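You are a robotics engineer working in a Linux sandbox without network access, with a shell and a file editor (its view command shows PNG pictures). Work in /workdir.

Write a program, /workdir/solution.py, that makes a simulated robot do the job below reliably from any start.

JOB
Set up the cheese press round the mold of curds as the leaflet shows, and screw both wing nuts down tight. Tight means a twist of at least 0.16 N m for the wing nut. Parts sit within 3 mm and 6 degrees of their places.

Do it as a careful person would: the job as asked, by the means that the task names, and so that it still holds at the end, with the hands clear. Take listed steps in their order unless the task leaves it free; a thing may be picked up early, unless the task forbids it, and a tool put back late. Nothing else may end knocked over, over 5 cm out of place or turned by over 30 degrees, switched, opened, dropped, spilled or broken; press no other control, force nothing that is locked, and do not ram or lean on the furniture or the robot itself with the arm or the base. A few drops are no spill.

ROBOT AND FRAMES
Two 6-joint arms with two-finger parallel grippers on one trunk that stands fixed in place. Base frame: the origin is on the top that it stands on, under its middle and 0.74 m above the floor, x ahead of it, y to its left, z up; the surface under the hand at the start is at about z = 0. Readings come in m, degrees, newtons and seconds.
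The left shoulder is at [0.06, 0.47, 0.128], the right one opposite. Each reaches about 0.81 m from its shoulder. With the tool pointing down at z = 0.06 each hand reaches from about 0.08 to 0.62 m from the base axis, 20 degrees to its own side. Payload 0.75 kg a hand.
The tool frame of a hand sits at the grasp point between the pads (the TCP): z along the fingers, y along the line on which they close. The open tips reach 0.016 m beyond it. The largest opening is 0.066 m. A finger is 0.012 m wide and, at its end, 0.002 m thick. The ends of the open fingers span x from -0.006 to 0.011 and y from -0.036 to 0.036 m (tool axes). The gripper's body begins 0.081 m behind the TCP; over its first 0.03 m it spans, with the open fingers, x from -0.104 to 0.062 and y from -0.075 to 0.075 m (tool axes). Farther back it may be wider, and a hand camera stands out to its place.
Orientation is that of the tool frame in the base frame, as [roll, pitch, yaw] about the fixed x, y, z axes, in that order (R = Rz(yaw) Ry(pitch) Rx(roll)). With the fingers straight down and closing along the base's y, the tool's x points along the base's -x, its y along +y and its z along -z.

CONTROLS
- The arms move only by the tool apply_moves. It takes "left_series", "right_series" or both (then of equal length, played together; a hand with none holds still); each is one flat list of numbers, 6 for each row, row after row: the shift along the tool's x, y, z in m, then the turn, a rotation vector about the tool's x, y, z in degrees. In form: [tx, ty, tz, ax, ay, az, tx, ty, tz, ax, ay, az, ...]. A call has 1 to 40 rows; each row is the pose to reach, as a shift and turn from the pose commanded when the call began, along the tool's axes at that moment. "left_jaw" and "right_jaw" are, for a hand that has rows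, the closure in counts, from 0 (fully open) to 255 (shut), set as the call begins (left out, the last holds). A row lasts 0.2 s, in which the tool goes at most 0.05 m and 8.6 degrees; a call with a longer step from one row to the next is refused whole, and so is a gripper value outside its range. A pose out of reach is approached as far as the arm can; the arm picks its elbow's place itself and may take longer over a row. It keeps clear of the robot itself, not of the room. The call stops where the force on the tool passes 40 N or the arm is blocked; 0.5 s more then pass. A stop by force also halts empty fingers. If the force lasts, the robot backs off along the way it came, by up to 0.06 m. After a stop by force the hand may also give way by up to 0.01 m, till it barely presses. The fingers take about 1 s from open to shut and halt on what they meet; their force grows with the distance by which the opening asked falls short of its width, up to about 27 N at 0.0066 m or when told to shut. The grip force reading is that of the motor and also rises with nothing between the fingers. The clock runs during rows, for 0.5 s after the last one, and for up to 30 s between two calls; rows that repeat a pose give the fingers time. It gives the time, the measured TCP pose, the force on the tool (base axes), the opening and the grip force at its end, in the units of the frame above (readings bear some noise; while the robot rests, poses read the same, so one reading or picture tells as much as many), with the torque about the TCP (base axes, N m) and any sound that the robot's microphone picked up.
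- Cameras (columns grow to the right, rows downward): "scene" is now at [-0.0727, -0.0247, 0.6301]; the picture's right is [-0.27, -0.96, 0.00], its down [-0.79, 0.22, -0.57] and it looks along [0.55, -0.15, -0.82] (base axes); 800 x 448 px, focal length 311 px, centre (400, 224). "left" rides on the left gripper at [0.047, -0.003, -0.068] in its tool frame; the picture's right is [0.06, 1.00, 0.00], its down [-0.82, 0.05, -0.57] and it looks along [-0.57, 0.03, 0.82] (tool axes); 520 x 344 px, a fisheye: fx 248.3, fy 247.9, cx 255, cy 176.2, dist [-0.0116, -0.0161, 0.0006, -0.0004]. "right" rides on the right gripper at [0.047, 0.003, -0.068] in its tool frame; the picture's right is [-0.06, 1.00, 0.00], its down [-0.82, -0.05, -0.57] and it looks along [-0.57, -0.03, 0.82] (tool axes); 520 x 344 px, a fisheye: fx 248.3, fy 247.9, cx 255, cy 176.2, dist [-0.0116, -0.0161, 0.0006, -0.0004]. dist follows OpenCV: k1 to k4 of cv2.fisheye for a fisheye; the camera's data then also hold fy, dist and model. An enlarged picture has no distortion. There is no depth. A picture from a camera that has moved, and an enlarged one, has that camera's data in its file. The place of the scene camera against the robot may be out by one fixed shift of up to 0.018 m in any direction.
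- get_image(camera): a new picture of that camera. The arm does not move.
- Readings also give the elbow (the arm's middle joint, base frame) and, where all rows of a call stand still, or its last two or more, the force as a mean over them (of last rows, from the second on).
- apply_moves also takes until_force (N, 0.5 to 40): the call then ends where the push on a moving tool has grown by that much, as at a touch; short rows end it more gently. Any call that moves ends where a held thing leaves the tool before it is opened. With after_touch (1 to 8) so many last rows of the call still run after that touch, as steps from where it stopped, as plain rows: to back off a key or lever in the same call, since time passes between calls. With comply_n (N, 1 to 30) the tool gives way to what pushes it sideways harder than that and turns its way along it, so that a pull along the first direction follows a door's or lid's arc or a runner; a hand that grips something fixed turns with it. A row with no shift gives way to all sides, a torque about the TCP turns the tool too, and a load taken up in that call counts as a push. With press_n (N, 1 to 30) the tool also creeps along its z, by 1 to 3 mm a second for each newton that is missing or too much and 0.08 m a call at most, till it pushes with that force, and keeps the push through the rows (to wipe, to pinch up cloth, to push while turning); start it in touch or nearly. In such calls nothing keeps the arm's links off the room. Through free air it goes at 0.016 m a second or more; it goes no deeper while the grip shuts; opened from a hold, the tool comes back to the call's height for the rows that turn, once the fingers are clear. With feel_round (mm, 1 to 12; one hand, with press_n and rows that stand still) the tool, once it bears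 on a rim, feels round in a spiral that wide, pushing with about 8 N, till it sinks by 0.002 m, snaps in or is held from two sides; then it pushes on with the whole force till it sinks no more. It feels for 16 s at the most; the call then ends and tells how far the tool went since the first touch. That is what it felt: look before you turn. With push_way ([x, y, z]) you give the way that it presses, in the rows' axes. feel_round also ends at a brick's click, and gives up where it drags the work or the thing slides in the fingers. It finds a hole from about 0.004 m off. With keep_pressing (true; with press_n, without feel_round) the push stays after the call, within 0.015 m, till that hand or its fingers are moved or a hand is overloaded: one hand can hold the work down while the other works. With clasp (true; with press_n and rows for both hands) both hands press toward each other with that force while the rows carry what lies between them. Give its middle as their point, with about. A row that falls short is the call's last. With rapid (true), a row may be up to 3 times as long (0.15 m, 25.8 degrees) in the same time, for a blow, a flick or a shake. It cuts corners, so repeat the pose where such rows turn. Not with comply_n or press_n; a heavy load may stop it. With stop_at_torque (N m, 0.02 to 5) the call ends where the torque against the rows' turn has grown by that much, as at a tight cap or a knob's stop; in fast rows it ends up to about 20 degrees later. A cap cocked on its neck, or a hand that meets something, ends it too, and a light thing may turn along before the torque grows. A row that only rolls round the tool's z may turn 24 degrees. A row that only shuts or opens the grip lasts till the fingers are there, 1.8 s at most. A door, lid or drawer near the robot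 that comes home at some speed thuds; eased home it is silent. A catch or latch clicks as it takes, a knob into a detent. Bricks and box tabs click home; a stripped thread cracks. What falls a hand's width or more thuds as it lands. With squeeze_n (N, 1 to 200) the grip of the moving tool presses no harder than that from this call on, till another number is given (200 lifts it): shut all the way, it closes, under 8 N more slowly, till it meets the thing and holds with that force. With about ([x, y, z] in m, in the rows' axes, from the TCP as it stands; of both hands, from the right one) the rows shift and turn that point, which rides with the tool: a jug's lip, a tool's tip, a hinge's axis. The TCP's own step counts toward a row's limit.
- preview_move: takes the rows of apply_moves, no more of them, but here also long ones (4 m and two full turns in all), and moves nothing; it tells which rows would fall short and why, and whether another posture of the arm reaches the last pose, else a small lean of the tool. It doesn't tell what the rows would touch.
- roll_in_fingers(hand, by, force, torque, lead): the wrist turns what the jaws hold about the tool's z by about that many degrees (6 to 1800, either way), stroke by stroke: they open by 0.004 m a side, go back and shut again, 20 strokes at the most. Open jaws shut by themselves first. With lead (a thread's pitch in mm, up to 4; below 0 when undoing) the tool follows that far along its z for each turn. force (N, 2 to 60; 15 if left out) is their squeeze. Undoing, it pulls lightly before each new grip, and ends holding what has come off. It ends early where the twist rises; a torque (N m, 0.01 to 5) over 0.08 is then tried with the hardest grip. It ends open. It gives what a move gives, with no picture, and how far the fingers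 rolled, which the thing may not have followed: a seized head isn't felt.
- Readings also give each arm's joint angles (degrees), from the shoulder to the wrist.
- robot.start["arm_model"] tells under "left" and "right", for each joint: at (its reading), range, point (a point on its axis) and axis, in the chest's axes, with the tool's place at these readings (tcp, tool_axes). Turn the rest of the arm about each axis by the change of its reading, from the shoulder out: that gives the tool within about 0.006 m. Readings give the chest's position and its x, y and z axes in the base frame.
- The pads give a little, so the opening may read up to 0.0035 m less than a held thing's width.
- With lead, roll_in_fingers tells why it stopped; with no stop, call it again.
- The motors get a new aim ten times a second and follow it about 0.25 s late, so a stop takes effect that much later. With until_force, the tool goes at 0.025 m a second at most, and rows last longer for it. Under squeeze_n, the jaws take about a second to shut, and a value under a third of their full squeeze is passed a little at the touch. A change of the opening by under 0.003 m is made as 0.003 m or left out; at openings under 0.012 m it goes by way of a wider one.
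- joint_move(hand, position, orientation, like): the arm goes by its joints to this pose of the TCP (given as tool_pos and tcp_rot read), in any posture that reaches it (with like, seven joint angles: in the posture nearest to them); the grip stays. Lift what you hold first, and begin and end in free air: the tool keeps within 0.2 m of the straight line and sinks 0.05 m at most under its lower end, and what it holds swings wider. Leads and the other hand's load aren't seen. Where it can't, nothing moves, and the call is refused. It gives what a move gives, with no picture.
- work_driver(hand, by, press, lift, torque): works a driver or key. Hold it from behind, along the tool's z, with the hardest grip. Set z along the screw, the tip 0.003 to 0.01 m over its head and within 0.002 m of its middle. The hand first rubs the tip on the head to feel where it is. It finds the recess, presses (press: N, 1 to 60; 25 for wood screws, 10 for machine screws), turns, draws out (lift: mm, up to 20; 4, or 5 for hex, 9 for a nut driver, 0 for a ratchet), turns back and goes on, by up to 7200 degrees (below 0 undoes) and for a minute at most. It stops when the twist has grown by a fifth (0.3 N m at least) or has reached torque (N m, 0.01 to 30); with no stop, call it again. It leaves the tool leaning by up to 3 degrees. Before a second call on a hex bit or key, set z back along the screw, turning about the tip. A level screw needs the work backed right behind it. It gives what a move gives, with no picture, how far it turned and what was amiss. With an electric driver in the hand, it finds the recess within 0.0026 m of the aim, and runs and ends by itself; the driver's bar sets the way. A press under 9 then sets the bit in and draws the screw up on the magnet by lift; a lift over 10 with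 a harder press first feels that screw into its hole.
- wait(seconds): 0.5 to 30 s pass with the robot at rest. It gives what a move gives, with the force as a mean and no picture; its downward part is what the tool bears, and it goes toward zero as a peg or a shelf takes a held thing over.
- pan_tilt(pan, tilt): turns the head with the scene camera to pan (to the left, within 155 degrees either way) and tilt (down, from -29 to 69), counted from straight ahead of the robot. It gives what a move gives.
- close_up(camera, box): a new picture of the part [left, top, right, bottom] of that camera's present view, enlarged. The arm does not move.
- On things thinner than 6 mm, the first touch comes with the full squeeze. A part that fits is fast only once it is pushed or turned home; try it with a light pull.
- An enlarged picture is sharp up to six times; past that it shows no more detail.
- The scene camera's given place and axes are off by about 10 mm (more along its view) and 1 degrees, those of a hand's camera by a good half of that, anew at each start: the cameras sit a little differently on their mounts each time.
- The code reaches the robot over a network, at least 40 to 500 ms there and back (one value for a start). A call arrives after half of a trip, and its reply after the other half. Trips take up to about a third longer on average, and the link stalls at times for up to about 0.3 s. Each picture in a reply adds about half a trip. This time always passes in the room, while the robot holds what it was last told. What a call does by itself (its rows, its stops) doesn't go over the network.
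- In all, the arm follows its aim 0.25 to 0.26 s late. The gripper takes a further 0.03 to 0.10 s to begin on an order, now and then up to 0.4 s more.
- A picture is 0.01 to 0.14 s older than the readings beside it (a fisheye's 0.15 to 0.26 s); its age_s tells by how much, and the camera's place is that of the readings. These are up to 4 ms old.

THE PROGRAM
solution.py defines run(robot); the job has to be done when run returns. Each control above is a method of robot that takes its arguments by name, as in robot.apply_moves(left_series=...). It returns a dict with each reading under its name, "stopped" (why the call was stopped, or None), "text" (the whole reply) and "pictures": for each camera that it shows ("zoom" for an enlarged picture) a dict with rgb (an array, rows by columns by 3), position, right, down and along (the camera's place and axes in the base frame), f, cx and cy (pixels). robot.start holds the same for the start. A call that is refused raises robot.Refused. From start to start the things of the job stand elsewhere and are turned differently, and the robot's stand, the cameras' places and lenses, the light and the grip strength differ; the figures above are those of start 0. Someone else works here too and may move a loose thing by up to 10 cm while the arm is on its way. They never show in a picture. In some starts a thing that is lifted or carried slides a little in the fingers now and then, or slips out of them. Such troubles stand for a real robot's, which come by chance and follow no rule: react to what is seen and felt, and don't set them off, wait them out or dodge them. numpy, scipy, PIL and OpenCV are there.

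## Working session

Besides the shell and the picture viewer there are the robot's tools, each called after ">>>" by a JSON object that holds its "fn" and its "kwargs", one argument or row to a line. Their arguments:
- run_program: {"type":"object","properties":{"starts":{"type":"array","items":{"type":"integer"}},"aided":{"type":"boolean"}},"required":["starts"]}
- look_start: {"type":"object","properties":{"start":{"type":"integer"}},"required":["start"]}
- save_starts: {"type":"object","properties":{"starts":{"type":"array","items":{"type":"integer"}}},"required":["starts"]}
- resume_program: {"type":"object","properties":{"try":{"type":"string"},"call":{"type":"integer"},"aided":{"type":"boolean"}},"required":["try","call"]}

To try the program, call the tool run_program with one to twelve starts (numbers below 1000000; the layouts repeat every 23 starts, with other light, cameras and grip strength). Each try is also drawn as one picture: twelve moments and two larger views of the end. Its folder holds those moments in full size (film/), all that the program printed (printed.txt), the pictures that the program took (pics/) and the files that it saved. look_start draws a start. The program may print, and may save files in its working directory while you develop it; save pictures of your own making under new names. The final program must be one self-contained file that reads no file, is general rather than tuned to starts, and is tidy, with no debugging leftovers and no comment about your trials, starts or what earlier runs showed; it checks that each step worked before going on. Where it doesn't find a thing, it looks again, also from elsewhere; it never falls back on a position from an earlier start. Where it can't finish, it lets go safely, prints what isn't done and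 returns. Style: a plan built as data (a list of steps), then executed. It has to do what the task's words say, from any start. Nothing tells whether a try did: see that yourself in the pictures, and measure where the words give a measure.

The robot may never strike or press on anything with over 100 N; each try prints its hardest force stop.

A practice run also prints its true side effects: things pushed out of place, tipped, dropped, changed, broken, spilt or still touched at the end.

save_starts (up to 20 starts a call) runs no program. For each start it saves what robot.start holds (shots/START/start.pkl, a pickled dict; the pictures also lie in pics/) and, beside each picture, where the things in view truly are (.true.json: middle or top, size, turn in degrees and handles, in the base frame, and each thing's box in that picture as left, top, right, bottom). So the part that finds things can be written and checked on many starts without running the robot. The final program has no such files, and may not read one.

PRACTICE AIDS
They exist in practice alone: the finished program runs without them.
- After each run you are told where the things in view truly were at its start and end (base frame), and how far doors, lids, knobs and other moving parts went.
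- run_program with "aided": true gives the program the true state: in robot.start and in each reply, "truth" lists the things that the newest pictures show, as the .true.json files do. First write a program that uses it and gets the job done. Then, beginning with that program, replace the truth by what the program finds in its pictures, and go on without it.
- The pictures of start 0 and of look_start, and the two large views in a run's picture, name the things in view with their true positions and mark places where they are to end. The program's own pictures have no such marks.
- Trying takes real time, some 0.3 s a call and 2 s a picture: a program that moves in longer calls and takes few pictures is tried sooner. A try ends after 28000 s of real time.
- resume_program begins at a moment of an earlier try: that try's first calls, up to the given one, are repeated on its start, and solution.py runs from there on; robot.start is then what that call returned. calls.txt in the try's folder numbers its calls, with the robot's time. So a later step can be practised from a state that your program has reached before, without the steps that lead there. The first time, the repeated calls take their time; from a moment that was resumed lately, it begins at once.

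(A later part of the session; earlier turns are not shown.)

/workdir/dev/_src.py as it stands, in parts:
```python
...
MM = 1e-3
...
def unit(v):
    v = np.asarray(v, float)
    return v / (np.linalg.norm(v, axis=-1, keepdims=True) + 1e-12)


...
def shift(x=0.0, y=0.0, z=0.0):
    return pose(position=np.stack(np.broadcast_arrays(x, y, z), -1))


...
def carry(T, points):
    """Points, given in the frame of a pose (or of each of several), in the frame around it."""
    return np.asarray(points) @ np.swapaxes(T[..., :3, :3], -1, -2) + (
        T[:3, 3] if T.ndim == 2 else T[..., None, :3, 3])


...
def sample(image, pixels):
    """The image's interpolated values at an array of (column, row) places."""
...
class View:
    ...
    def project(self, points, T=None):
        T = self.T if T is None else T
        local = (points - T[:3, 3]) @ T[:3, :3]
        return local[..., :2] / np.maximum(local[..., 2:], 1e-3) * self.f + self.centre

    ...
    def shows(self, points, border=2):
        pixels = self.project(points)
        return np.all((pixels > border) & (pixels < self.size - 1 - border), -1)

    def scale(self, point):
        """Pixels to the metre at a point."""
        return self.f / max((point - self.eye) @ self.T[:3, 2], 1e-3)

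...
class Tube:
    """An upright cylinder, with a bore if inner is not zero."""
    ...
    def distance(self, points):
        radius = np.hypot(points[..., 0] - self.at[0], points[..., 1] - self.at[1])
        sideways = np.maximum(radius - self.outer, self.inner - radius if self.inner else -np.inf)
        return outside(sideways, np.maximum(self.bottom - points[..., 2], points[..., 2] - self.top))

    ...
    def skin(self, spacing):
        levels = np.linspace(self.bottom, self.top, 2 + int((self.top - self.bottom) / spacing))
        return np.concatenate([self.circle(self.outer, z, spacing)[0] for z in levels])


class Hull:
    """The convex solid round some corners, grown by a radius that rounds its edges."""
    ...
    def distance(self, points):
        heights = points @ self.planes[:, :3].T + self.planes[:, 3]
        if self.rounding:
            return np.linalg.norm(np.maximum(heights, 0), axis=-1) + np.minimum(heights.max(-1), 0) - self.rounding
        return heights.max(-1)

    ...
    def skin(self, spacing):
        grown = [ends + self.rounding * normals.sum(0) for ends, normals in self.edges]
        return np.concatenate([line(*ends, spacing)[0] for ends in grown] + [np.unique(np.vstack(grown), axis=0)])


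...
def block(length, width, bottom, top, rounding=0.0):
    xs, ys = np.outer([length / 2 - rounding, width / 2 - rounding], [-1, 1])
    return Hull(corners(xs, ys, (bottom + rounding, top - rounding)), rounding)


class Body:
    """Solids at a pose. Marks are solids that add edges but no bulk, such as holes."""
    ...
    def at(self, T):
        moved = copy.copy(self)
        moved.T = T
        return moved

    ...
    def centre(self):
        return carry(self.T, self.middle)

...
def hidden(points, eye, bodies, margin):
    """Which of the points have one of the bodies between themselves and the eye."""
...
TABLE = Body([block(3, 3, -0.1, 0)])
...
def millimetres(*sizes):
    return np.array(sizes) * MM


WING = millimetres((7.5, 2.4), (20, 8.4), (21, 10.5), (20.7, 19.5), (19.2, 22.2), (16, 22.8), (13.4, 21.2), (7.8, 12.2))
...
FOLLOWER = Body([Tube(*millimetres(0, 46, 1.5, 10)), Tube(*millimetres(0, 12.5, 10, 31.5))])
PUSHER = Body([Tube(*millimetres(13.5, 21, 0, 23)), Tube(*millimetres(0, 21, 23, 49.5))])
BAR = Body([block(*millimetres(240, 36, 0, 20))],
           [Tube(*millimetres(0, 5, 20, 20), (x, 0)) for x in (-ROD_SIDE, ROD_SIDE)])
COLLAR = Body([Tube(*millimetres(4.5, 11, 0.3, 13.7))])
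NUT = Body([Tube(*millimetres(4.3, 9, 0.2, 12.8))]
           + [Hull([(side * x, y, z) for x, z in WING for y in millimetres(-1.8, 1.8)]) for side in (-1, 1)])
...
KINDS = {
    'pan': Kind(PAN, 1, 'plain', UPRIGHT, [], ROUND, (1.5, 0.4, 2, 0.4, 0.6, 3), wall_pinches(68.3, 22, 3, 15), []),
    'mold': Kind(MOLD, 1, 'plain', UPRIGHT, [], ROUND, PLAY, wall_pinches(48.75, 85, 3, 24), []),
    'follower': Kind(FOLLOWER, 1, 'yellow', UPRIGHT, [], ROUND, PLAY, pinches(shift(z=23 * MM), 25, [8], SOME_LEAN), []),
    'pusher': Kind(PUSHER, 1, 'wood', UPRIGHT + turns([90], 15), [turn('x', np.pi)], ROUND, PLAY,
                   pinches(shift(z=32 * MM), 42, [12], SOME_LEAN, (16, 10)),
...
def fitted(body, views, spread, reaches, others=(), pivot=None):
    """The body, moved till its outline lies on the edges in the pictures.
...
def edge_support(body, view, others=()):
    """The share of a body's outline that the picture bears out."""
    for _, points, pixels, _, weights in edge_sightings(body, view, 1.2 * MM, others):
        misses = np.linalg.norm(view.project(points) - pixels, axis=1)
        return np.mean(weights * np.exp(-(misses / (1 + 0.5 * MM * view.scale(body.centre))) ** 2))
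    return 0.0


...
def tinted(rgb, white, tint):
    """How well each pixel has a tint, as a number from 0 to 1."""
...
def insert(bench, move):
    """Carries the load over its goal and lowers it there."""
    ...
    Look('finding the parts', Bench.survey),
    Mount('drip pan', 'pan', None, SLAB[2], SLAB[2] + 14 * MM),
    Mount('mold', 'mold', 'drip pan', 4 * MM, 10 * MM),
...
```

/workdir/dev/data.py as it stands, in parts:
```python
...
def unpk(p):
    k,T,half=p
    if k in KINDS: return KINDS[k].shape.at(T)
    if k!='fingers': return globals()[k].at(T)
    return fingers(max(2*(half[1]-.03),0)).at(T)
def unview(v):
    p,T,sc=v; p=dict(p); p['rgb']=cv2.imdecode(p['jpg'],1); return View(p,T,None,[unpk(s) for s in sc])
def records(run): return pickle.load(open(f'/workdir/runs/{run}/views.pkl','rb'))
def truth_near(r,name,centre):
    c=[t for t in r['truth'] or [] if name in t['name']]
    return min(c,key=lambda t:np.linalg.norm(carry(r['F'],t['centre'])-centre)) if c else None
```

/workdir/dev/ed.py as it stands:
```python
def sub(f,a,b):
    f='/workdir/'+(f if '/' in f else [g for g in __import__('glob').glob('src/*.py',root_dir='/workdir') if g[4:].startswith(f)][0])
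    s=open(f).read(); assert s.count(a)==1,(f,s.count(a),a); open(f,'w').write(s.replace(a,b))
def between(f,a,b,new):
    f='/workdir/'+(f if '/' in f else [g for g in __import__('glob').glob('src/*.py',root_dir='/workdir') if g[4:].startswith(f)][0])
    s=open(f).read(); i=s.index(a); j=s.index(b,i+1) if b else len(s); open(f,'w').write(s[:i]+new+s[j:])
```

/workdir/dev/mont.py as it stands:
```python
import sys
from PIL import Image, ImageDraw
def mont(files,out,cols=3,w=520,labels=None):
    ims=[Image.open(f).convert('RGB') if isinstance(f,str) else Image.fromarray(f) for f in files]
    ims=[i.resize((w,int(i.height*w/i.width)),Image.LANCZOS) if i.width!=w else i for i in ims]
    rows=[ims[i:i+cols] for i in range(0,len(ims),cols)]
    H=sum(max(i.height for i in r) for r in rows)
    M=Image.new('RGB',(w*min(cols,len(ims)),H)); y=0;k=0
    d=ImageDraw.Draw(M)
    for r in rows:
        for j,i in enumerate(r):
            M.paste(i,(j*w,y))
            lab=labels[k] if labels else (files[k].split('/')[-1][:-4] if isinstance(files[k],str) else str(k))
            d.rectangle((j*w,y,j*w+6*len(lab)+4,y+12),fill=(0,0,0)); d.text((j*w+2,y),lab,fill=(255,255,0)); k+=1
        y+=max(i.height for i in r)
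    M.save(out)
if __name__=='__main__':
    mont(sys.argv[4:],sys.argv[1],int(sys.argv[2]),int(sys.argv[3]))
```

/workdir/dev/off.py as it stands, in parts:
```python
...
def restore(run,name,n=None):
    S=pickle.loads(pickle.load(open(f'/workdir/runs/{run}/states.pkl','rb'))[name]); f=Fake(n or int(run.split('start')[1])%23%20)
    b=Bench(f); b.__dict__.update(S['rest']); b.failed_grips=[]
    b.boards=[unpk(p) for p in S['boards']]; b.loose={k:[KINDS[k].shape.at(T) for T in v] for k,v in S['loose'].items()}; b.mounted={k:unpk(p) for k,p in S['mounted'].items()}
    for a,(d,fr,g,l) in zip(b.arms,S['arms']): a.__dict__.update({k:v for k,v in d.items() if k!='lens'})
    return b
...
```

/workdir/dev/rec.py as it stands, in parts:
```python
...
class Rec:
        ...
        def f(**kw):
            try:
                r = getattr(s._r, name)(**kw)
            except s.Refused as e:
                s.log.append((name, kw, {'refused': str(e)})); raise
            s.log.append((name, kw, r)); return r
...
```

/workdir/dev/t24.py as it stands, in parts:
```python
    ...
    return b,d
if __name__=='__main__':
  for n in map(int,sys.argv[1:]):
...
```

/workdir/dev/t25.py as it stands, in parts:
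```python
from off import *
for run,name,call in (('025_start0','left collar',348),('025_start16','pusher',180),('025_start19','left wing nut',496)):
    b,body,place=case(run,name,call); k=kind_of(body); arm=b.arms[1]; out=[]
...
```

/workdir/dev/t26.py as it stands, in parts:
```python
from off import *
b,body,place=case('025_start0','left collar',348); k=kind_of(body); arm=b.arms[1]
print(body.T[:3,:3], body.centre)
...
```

View /tmp/m.png

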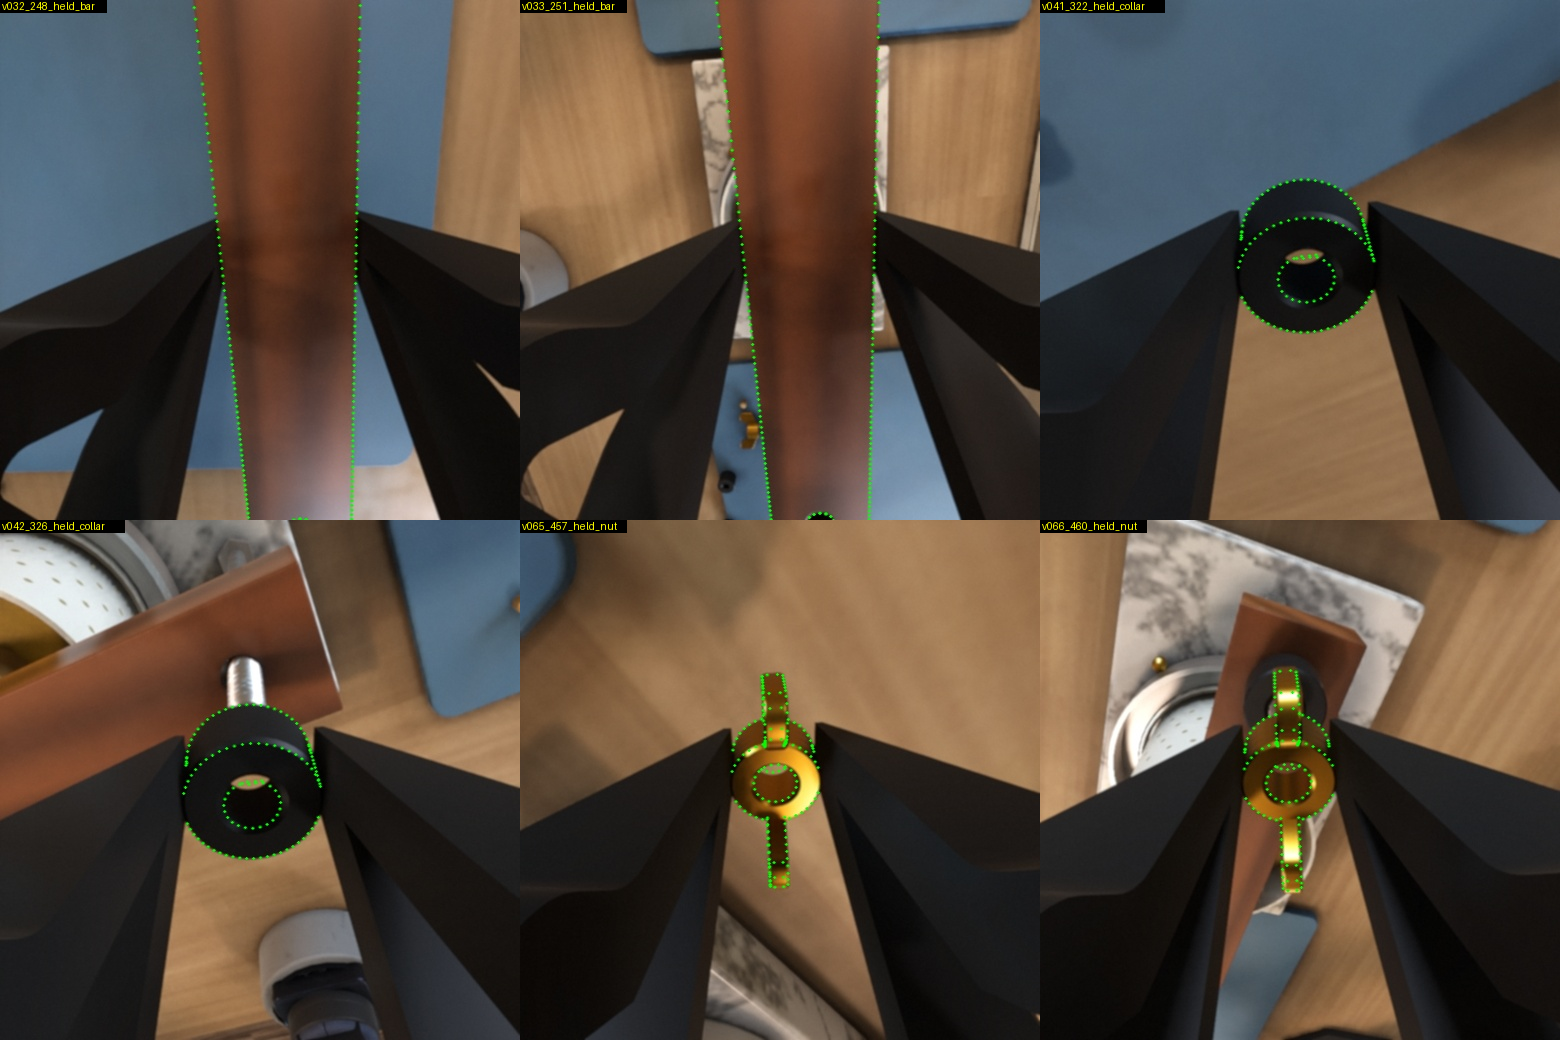

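```bash
cd /workdir/dev; cat > t27.py <<'E'
from data import *
R=[r for run in ('025_start0','025_start16','025_start19') for r in records(run)]
def cases(name,tag):
    out=[]
    for r in R:
        if r['body'][0]==name and r['tag']==tag:
            body=KINDS[name].shape.at(r['result']); t=truth_near(r,name,body.centre)
            if t and np.linalg.norm(carry(r['F'],t['centre'])-body.centre)<.005: out.append((r,carry(r['F'],t['centre']),[unview(v) for v in r['views']],[unpk(o) for o in r['others']]))
    return out
def trial(shape,C):
    E=[];S=[]
    for r,c,views,others in C:
        b=shape.at(r['result']); b=shape.at(shift(*c-b.centre)@b.T)
        for v in views: v.screens=[s for s in v.screens if len(s.solids)==2 and isinstance(s.solids[0],Hull) and s.half[2]>.03]
        P=r.get('tool'); f=fitted(b,views,np.array(KINDS[r['body'][0]].play) if P is not None else [4,4,4,12,12,12],(2,1,1,1),others,P)
        e=f.centre-c; E.append((e@P[:3,:3] if P is not None else e)/MM); S.append(np.mean([edge_support(f,v,others) for v in views]))
    return f'{np.mean(S):.3f} mean {np.mean(E,0)} std {np.std(E,0)}'
if __name__=='__main__':
    H,Sn=cases('collar','held'),cases('collar','seen'); print(len(H),len(Sn))
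    for p in [(4.5,11,.3,13.7),(5,11,.3,13.7),(5.3,11,.3,13.7),(5.6,11,.3,13.7),(0,11,.3,13.7),(5.3,10.8,.3,13.7),(5.3,11,.6,13.4),(5.3,11,0,14),(5.3,10.8,0,14)]:
        s=Body([Tube(*millimetres(*p))]); print(p,trial(s,H),'|',trial(s,Sn))
    H,Sn=cases('nut','held'),cases('nut','seen'); print(len(H),len(Sn))
    ims=[]
    for r,c,views,o in cases('collar','held')[:2]+cases('collar','seen')[:1]+H[:1]+H[-2:]:
        v=views[0]; u=v.project(c).astype(int); k=int(v.scale(c)*.024); ims.append(cv2.resize(np.clip(255*(v.rgb/255)**.6,0,255).astype(np.uint8)[max(u[1]-k,0):u[1]+k,max(u[0]-k,0):u[0]+k],(500,500),interpolation=cv2.INTER_CUBIC))
    mont(ims,'/tmp/m.png',3,500)
E
time python3 t27.py
```

```text
12 13
(4.5, 11, 0.3, 13.7) 0.833 mean [-0.61  0.17  1.33] std [0.36 0.29 0.74] | 0.850 mean [-0.13  0.02 -0.38] std [0.4  0.25 0.44]
(5, 11, 0.3, 13.7) 0.839 mean [-0.68  0.22  1.47] std [0.23 0.33 0.63] | 0.808 mean [-0.13  0.05 -0.36] std [0.42 0.27 0.44]
(5.3, 11, 0.3, 13.7) 0.844 mean [-0.7   0.2   1.47] std [0.21 0.32 0.69] | 0.792 mean [-0.14  0.06 -0.34] std [0.41 0.27 0.42]
(5.6, 11, 0.3, 13.7) 0.857 mean [-0.72  0.17  1.53] std [0.24 0.33 0.74] | 0.797 mean [-0.14  0.02 -0.22] std [0.42 0.21 0.43]
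(0, 11, 0.3, 13.7) 0.912 mean [-0.65  0.16  1.38] std [0.34 0.31 0.68] | 0.868 mean [-0.15  0.03 -0.36] std [0.41 0.25 0.46]
(5.3, 10.8, 0.3, 13.7) 0.851 mean [-0.02  0.18  0.29] std [0.22 0.3  0.74] | 0.801 mean [-0.15  0.06 -0.22] std [0.42 0.28 0.49]
(5.3, 11, 0.6, 13.4) 0.836 mean [-0.37  0.19  0.8 ] std [0.2  0.31 0.62] | 0.798 mean [-0.15  0.04 -0.12] std [0.38 0.25 0.41]
(5.3, 11, 0, 14) 0.846 mean [-1.    0.21  2.09] std [0.28 0.32 0.82] | 0.785 mean [-0.11  0.07 -0.53] std [0.44 0.28 0.52]
(5.3, 10.8, 0, 14) 0.849 mean [-0.27  0.22  0.81] std [0.32 0.3  0.97] | 0.804 mean [-0.14  0.07 -0.41] std [0.45 0.28 0.53]
20 25
real	0m22.252s
user	0m22.052s
sys	0m0.348s
```

View /tmp/m.png

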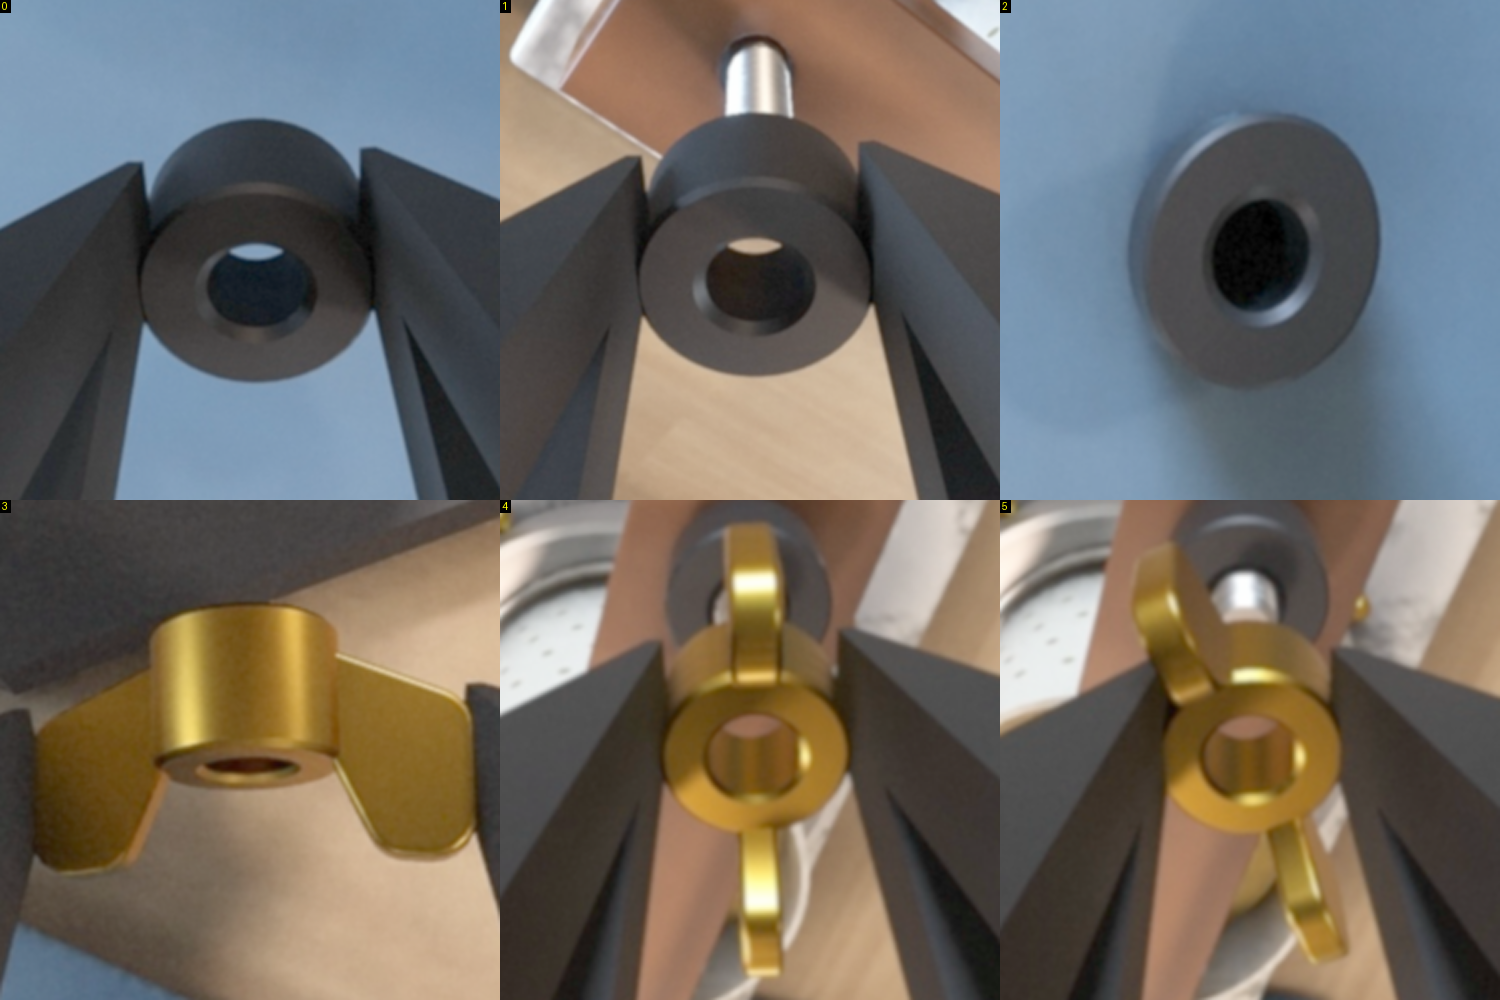

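```bash
cd /workdir/dev; cat > t28.py <<'E'
from t27 import *
H,Sn=cases('collar','held'),cases('collar','seen')
for p in [(4.6,10.9,.7,13.3),(4.8,10.9,.7,13.3),(4.6,10.95,.8,13.2),(4.6,10.85,.5,13.5)]:
    s=Body([Tube(*millimetres(*p))]); print(p,trial(s,H),'|',trial(s,Sn))
H,Sn=cases('nut','held'),cases('nut','seen')
def nut(i,o,b,t,w,k):
    m=WING.mean(0); W=WING-k*MM*unit(WING-m)*(WING[:,:1]>.01)
    return Body([Tube(*millimetres(i,o,b,t))]+[Hull([(side*x,y,z) for x,z in W for y in millimetres(-w,w)]) for side in(-1,1)])
Hh=[h for h in H if abs(h[0]['tool'][:3,2]@h[0]['result'][:3,2])>.97]; Hw=[h for h in H if not any(h is g for g in Hh)]; print(len(Hh),len(Hw))
for p in [(4.3,9,.2,12.8,1.8,0),(4.3,8.9,.6,12.4,1.8,0),(4.3,8.9,.6,12.4,1.8,.3),(4.8,8.9,.6,12.4,1.8,.3),(4.3,8.9,.6,12.4,1.6,.3),(4.3,8.9,.6,12.4,1.9,.5),(4.3,8.9,.3,12.7,1.8,.3),(4.3,8.8,.3,12.7,1.7,.5)]:
    s=nut(*p); print(p,trial(s,Hh),'|',trial(s,Hw),'|',trial(s,Sn))
H,Sn=cases('bar','held'),cases('bar','seen')
for p in [(240,36,0,20),(239.6,35.6,0.3,19.7),(239.5,35.8,.5,19.5),(239.5,35.5,0,20)]:
    s=Body([block(*millimetres(*p))],BAR.marks); print(p,trial(s,H),'|',trial(s,Sn))
H,Sn=cases('pusher','held'),cases('pusher','seen'); print(trial(PUSHER,H),'|',trial(PUSHER,Sn))
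for a,b,c in ((20.9,0.4,49.4),(20.9,0.6,49.2),(21,.8,49.2)):
    s=Body([Tube(*millimetres(13.5, a, b, 23)), Tube(*millimetres(0, a, 23, c))]); print(a,b,c,trial(s,H),'|',trial(s,Sn))
E
time python3 t28.py
```

```text
(4.6, 10.9, 0.7, 13.3) 0.841 mean [ 0.15  0.18 -0.11] std [0.29 0.28 0.55] | 0.848 mean [-0.13  0.02 -0.13] std [0.37 0.23 0.43]
(4.8, 10.9, 0.7, 13.3) 0.838 mean [ 0.09  0.2  -0.02] std [0.28 0.3  0.53] | 0.831 mean [-0.14  0.02 -0.1 ] std [0.38 0.24 0.42]
(4.6, 10.95, 0.8, 13.2) 0.838 mean [ 0.07  0.17 -0.02] std [0.3  0.28 0.49] | 0.848 mean [-0.15  0.02 -0.06] std [0.35 0.23 0.4 ]
(4.6, 10.85, 0.5, 13.5) 0.840 mean [0.13 0.18 0.  ] std [0.31 0.27 0.67] | 0.851 mean [-0.13 -0.   -0.21] std [0.38 0.24 0.43]
5 15
(4.3, 9, 0.2, 12.8, 1.8, 0) 0.756 mean [-0.97  0.    1.67] std [0.63 0.38 1.  ] | 0.801 mean [-1.22 -0.4   1.73] std [0.54 0.4  1.31] | 0.774 mean [ 0.06 -0.4  -0.22] std [0.62 0.42 0.5 ]
(4.3, 8.9, 0.6, 12.4, 1.8, 0) 0.748 mean [-0.18 -0.01 -0.19] std [0.48 0.32 0.7 ] | 0.823 mean [-0.36 -0.29 -0.34] std [0.5  0.39 0.74] | 0.786 mean [ 0.01 -0.38 -0.05] std [0.65 0.46 0.63]
(4.3, 8.9, 0.6, 12.4, 1.8, 0.3) 0.745 mean [-0.2  -0.02 -0.03] std [0.62 0.32 0.93] | 0.813 mean [-0.16 -0.25 -0.57] std [0.52 0.35 0.85] | 0.775 mean [ 0.   -0.4  -0.08] std [0.64 0.47 0.64]
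(4.8, 8.9, 0.6, 12.4, 1.8, 0.3) 0.760 mean [-0.23 -0.03 -0.21] std [0.33 0.32 0.54] | 0.811 mean [-0.15 -0.25 -0.6 ] std [0.51 0.35 0.8 ] | 0.768 mean [ 0.   -0.41 -0.08] std [0.64 0.46 0.65]
(4.3, 8.9, 0.6, 12.4, 1.6, 0.3) 0.731 mean [-0.16  0.03 -0.1 ] std [0.53 0.3  0.78] | 0.812 mean [-0.18 -0.25 -0.59] std [0.49 0.35 0.84] | 0.771 mean [-0.   -0.38 -0.04] std [0.64 0.47 0.63]
(4.3, 8.9, 0.6, 12.4, 1.9, 0.5) 0.747 mean [-0.27 -0.01  0.2 ] std [0.65 0.34 0.96] | 0.808 mean [ 0.02 -0.22 -0.84] std [0.52 0.38 0.85] | 0.760 mean [-0.02 -0.38 -0.08] std [0.64 0.48 0.62]
(4.3, 8.9, 0.3, 12.7, 1.8, 0.3) 0.755 mean [-0.64 -0.01  1.03] std [0.61 0.34 0.98] | 0.795 mean [-0.83 -0.35  1.02] std [0.51 0.37 1.27] | 0.774 mean [ 0.04 -0.41 -0.16] std [0.65 0.42 0.53]
(4.3, 8.8, 0.3, 12.7, 1.7, 0.5) 0.747 mean [-0.48  0.    0.76] std [0.55 0.31 0.95] | 0.776 mean [-0.64 -0.31  0.79] std [0.58 0.46 1.18] | 0.759 mean [ 0.03 -0.41 -0.11] std [0.66 0.46 0.55]
(240, 36, 0, 20) 0.937 mean [-1.94  0.01  0.77] std [0.83 0.33 0.54] | 0.837 mean [ 0.02  0.3  -0.45] std [0.5  0.54 0.32]
(239.6, 35.6, 0.3, 19.7) 0.935 mean [-0.31  0.05 -0.08] std [0.58 0.34 0.44] | 0.852 mean [ 0.02  0.21 -0.05] std [0.44 0.55 0.33]
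(239.5, 35.8, 0.5, 19.5) 0.930 mean [-0.53  0.05  0.1 ] std [0.61 0.34 0.43] | 0.859 mean [0.03 0.19 0.08] std [0.46 0.53 0.35]
(239.5, 35.5, 0, 20) 0.938 mean [-0.46  0.04  0.03] std [0.61 0.35 0.44] | 0.847 mean [-0.04  0.21 -0.32] std [0.51 0.51 0.41]
0.800 mean [-0.7  -0.12  1.  ] std [0.6  0.37 0.59] | 0.845 mean [ 0.16 -0.17 -0.21] std [0.36 0.45 0.56]
20.9 0.4 49.4 0.803 mean [-0.46 -0.1   0.55] std [0.58 0.37 0.53] | 0.863 mean [ 0.18 -0.19 -0.03] std [0.39 0.41 0.5 ]
20.9 0.6 49.2 0.805 mean [-0.38 -0.1   0.36] std [0.57 0.37 0.56] | 0.857 mean [ 0.14 -0.2   0.05] std [0.39 0.41 0.49]
21 0.8 49.2 0.809 mean [-0.52 -0.11  0.62] std [0.56 0.37 0.67] | 0.859 mean [ 0.13 -0.16  0.12] std [0.38 0.4  0.51]
real	1m7.069s
user	1m6.700s
sys	0m0.299s
```

```bash
cd /workdir; python3 - <<'E'
import sys; sys.path.insert(0,'dev')
from ed import *
sub('c_things',"Tube(*millimetres(13.5, 21, 0, 23)), Tube(*millimetres(0, 21, 23, 49.5))","Tube(*millimetres(13.5, 20.85, 0.6, 23)), Tube(*millimetres(0, 20.85, 23, 49.2))")
sub('c_things',"block(*millimetres(240, 36, 0, 20))","block(*millimetres(239.6, 35.55, 0.3, 19.7))")
sub('c_things',"millimetres(4.5, 11, 0.3, 13.7)","millimetres(4.6, 10.95, 0.8, 13.2)")
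sub('c_things',"millimetres(4.3, 9, 0.2, 12.8)","millimetres(4.8, 8.9, 0.6, 12.4)")
E
cd dev; cat > t29.py <<'E'
from off import *
def share(body,view,others,tint):
    pts=carry(body.T,np.concatenate([r.mean(0)+0.8*(r-r.mean(0)) for r in [s.skin(np.linalg.norm(body.half)/6) for s in body.solids]]))
    pts=pts[view.shows(pts)&~hidden(pts,view.eye,[*others,*view.screens],0)]
    return tinted(sample(view.rgb,view.project(pts)),view.white,tint).mean() if len(pts) else 0
rows=[]
for run in ('025_start0','025_start16','025_start19'):
    b=restore(run,'drip pan')
    for r in records(run):
        if r['tag']!='seen': continue
        name=r['body'][0]; body=KINDS[name].shape.at(r['result']); t=truth_near(r,name,body.centre); e=np.linalg.norm(carry(r['F'],t['centre'])-body.centre) if t else 1
        views=[unview(v) for v in r['views']]; others=[unpk(o) for o in r['others']]
        for v in views: v.white=b.arms[int(body.centre[1]<0)].white
        sk=body.skin(.003); pen=min(o.distance(sk).min() for o in [TABLE,*b.boards[:2]]); fl=min(o.distance(sk).min() for o in [TABLE,*others])
        rows.append((name,e<.005,f"{run[4:]:8s}{r['call']:4d} {name:9s}{'TRUE ' if e<.005 else 'false'} sup {np.mean([edge_support(body,v,others) for v in views]):.2f} tint {np.array([share(body,v,others,KINDS[name].tint) for v in views])} pen {pen/MM:.1f} fl {fl/MM:.1f}"))
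for r in sorted(rows): print(r[2])
E
python3 t29.py
```

```text
start0   228 bar      TRUE  sup 0.84 tint [0.97 0.72] pen -0.3 fl -0.3
start0   305 bar      TRUE  sup 0.80 tint [0.95 0.96] pen 138.8 fl 1.3
start16  295 bar      TRUE  sup 0.83 tint [0.99 0.79] pen 0.4 fl 0.4
start16  332 bar      TRUE  sup 0.89 tint [0.95 0.98] pen 138.4 fl 1.2
start19  240 bar      TRUE  sup 0.83 tint [0.99 0.93] pen -0.7 fl -0.7
start19  310 bar      TRUE  sup 0.85 tint [0.89 0.95] pen 138.7 fl 2.0
start0   357 collar   false sup 0.32 tint [0.96 0.07] pen 18.3 fl 18.3
start0   369 collar   false sup 0.84 tint [0 0] pen -16.1 fl -16.1
start0   378 collar   false sup 0.45 tint [0.97 0.96] pen 8.1 fl 8.1
start0   391 collar   false sup 0.28 tint [0.01 0.  ] pen -19.1 fl -19.1
start0   400 collar   false sup 0.30 tint [0.95 0.01] pen 10.9 fl 10.9
start0   413 collar   false sup 0.41 tint [0.46 0.15] pen -8.2 fl -8.2
start0   422 collar   false sup 0.26 tint [0.06 0.1 ] pen 4.8 fl 4.8
start0   311 collar   TRUE  sup 0.77 tint [0.99 0.99] pen 0.8 fl 0.8
start0   344 collar   TRUE  sup 0.84 tint [0.99 0.93] pen 159.1 fl 1.1
start0   348 collar   TRUE  sup 0.81 tint [0.95 0.96] pen 0.3 fl 0.3
start0   430 collar   TRUE  sup 0.82 tint [0.96 0.98] pen 0.2 fl 0.2
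start16  337 collar   TRUE  sup 0.89 tint [1.   0.99] pen -0.2 fl -0.2
start16  368 collar   TRUE  sup 0.79 tint [0.99 0.98] pen 159.5 fl 1.7
start16  373 collar   TRUE  sup 0.89 tint [1.   0.98] pen 0.5 fl 0.6
start16  408 collar   TRUE  sup 0.84 tint [0.98 0.95] pen 159.1 fl 1.4
start19  314 collar   TRUE  sup 0.88 tint [0.98 0.97] pen 0.0 fl 0.0
start19  345 collar   TRUE  sup 0.73 tint [0.99 0.79] pen 158.6 fl 1.3
start19  349 collar   TRUE  sup 0.82 tint [0.99 0.97] pen -0.2 fl -0.2
start19  372 collar   TRUE  sup 0.87 tint [0.99 0.95] pen -0.3 fl -0.3
start19  405 collar   TRUE  sup 0.87 tint [0.99 0.84] pen 159.3 fl 2.0
start0   137 follower TRUE  sup 0.87 tint [0.99 1.  ] pen 1.4 fl 1.4
start0   175 follower TRUE  sup 0.68 tint [0.98 0.92] pen 89.5 fl 0.5
start16  136 follower TRUE  sup 0.87 tint [1. 1.] pen 1.9 fl 1.9
start16  175 follower TRUE  sup 0.84 tint [1.   0.99] pen 88.9 fl 0.5
start19  129 follower TRUE  sup 0.84 tint [0.99 0.81] pen 1.0 fl 1.0
start19  165 follower TRUE  sup 0.74 tint [0.99 0.83] pen 88.2 fl 0.4
start0   102 mold     TRUE  sup 0.67 tint [0.4  0.59] pen -0.7 fl -0.7
start0   132 mold     TRUE  sup 0.74 tint [0.28 0.73] pen 36.3 fl -0.2
start16  104 mold     TRUE  sup 0.74 tint [0.85 0.88] pen 0.2 fl 0.2
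start16  131 mold     TRUE  sup 0.73 tint [0.96 0.97] pen 36.5 fl -0.6
start19   96 mold     TRUE  sup 0.77 tint [0.64 0.84] pen -0.4 fl -0.4
start19  123 mold     TRUE  sup 0.80 tint [0.63 0.92] pen 36.5 fl -0.0
start19  505 nut      false sup 0.32 tint [0. 0.] pen 22.0 fl 22.0
start19  513 nut      false sup 0.40 tint [0.11 0.  ] pen 4.8 fl 4.8
start19  522 nut      false sup 0.38 tint [0.   0.03] pen -19.8 fl -19.8
start19  539 nut      false sup 0.28 tint [0. 0.] pen 9.9 fl 9.9
start19  547 nut      false sup 0.37 tint [0.11 0.  ] pen 4.6 fl 4.6
start19  558 nut      false sup 0.36 tint [0. 0.] pen 7.5 fl 7.5
start19  580 nut      false sup 0.30 tint [0. 0.] pen -3.3 fl -3.3
start19  597 nut      false sup 0.29 tint [0.   0.01] pen 13.8 fl 13.8
start19  605 nut      false sup 0.26 tint [0. 0.] pen -10.5 fl -10.5
start19  637 nut      false sup 0.34 tint [0. 0.] pen 19.1 fl 19.1
start16  413 nut      TRUE  sup 0.77 tint [0.98 0.98] pen 0.7 fl 0.7
start16  442 nut      TRUE  sup 0.81 tint [0.74 0.62] pen 0.8 fl 0.8
start16  467 nut      TRUE  sup 0.78 tint [0.84 0.95] pen 180.0 fl 4.4
start16  493 nut      TRUE  sup 0.75 tint [0.97 0.95] pen -0.7 fl -0.7
start16  534 nut      TRUE  sup 0.79 tint [0.94 0.91] pen -0.3 fl -0.3
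start16  553 nut      TRUE  sup 0.76 tint [0.96 0.96] pen -0.3 fl -0.3
start16  570 nut      TRUE  sup 0.79 tint [0.98 0.92] pen 0.2 fl 0.2
start16  586 nut      TRUE  sup 0.81 tint [1.   0.94] pen 0.1 fl 0.1
start16  608 nut      TRUE  sup 0.81 tint [0.98 0.93] pen -0.9 fl -0.9
start16  632 nut      TRUE  sup 0.81 tint [0.97 0.95] pen -0.4 fl -0.4
start16  656 nut      TRUE  sup 0.75 tint [0.99 0.82] pen 0.1 fl 0.1
start16  680 nut      TRUE  sup 0.73 tint [0.95 0.93] pen -0.5 fl -0.5
start16  698 nut      TRUE  sup 0.79 tint [0.98 0.9 ] pen -0.1 fl -0.1
start16  720 nut      TRUE  sup 0.78 tint [0.88 0.94] pen -0.9 fl -0.9
start16  742 nut      TRUE  sup 0.83 tint [0.97 0.78] pen -0.4 fl -0.4
start16  757 nut      TRUE  sup 0.78 tint [0.93 0.66] pen 0.5 fl 0.5
start19  410 nut      TRUE  sup 0.72 tint [0.97 0.91] pen -0.4 fl -0.4
start19  430 nut      TRUE  sup 0.76 tint [0.92 0.99] pen -0.2 fl -0.2
start19  449 nut      TRUE  sup 0.77 tint [0.81 0.99] pen 0.7 fl 0.7
start19  492 nut      TRUE  sup 0.76 tint [0.91 0.92] pen 179.6 fl 4.0
start19  496 nut      TRUE  sup 0.74 tint [0.65 0.94] pen -1.8 fl -1.8
start19  530 nut      TRUE  sup 0.69 tint [0.95 0.9 ] pen -1.7 fl -1.7
start19  588 nut      TRUE  sup 0.76 tint [0.92 0.94] pen -2.0 fl -2.0
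start19  628 nut      TRUE  sup 0.68 tint [0.83 0.92] pen -1.5 fl -1.5
start19  645 nut      TRUE  sup 0.73 tint [0.94 0.87] pen -2.1 fl -2.1
start0    71 pan      false sup 0.62 tint [0.9  0.95] pen -5.0 fl -5.0
start0    98 pan      TRUE  sup 0.73 tint [0.9 0.9] pen 32.7 fl -0.3
start16   66 pan      TRUE  sup 0.75 tint [0.99 0.97] pen -0.1 fl -0.1
start16  100 pan      TRUE  sup 0.72 tint [0.98 0.92] pen 33.4 fl 0.4
start19   63 pan      TRUE  sup 0.81 tint [0.99 0.92] pen 0.2 fl 0.2
start19   91 pan      TRUE  sup 0.77 tint [0.97 0.93] pen 33.0 fl 0.0
start16  216 pusher   false sup 0.57 tint [0.43 0.56] pen 0.2 fl 0.2
start0   180 pusher   TRUE  sup 0.86 tint [0.88 0.69] pen 0.1 fl 0.1
start0   193 pusher   TRUE  sup 0.87 tint [0.85 0.75] pen 0.9 fl 0.9
start0   224 pusher   TRUE  sup 0.82 tint [0.87 0.66] pen 99.4 fl 1.1
start16  180 pusher   TRUE  sup 0.82 tint [0.69 0.63] pen 0.4 fl 0.4
start16  189 pusher   TRUE  sup 0.76 tint [0.68 0.78] pen 0.2 fl 0.2
start16  198 pusher   TRUE  sup 0.83 tint [0.69 0.77] pen 0.0 fl 0.0
start16  207 pusher   TRUE  sup 0.83 tint [0.68 0.81] pen 0.4 fl 0.4
start16  236 pusher   TRUE  sup 0.82 tint [0.85 0.85] pen 0.5 fl 0.5
start16  260 pusher   TRUE  sup 0.77 tint [0.91 0.88] pen 0.2 fl 0.2
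start16  290 pusher   TRUE  sup 0.86 tint [0.93 0.76] pen 98.9 fl 0.9
start19  169 pusher   TRUE  sup 0.83 tint [0.89 0.85] pen -1.2 fl -1.2
start19  198 pusher   TRUE  sup 0.79 tint [0.83 0.86] pen -0.2 fl -0.2
start19  235 pusher   TRUE  sup 0.89 tint [0.85 0.84] pen 98.8 fl 1.2
```

```bash
cd /workdir/runs/025_start0; sed -n 8,20p printed.txt | cut -c1-170; python3 ../../dev/mont.py /tmp/m.png 2 520 v*_71_seen* ../025_start16/v*_216_seen*
```

```text
[67] STEP drip pan t 120.5
[71]  seen pan 0.62 [163.53 250.02  14.38] tilt 1.7 roll 2 err [-0.69 -0.49 -5.62]
[71]  move left cost 0.93 width 3 open 17 gripcost 0.0 lean 2 0 to [298.69 -48.96  33.  ] 0 0.8 s
[79]   held pan 0.49 [ 0.  -0.1  0.7  0.1 -0.3 -0.6] gap 2.3 err [ 2.64 -2.03 -0.76]
[83]   held pan 0.63 [ 2.2 -0.1  0.4 -0.1 -0.8 -1.1] gap 2.3 err [-0.64 -0.4  -0.32]
[91]   lowered [298.4 -49.7  50.7] -> [297.7 -47.3  32.9] left -0.1 [-3.0, 6.3, 0.2] err [-0.04  0.48 -1.3 ]
[98]  seen pan 0.73 [297.94 -48.04  44.  ] tilt 0.4 roll 0 err [ 0.26 -0.06 -0.  ]
[98] STEP mold t 181.1
[102]  seen mold 0.67 [453.59 302.27  52.34] tilt 0.6 roll -1 err [-0.06  0.42 -0.66]
[102]  move left cost 0.19 width 3 open 17 gripcost 0.0 lean 1 0 to [297.98 -47.99  37.  ] 0 0.1 s
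[110]   held mold 0.58 [-0.1 -0.4  0.6 -0.4  1.7 -0.2] gap 3.2 err [-0.18 -1.02  1.17]
[113]   held mold 0.63 [ 0.   0.  -0.5  0.3 -0.2 -0. ] gap 3.2 err [-1.07 -1.46  1.36]
[119]   align 6 calls [ 1.3 -1.5  3.2 -0.7 -0.2 -0. ]
```

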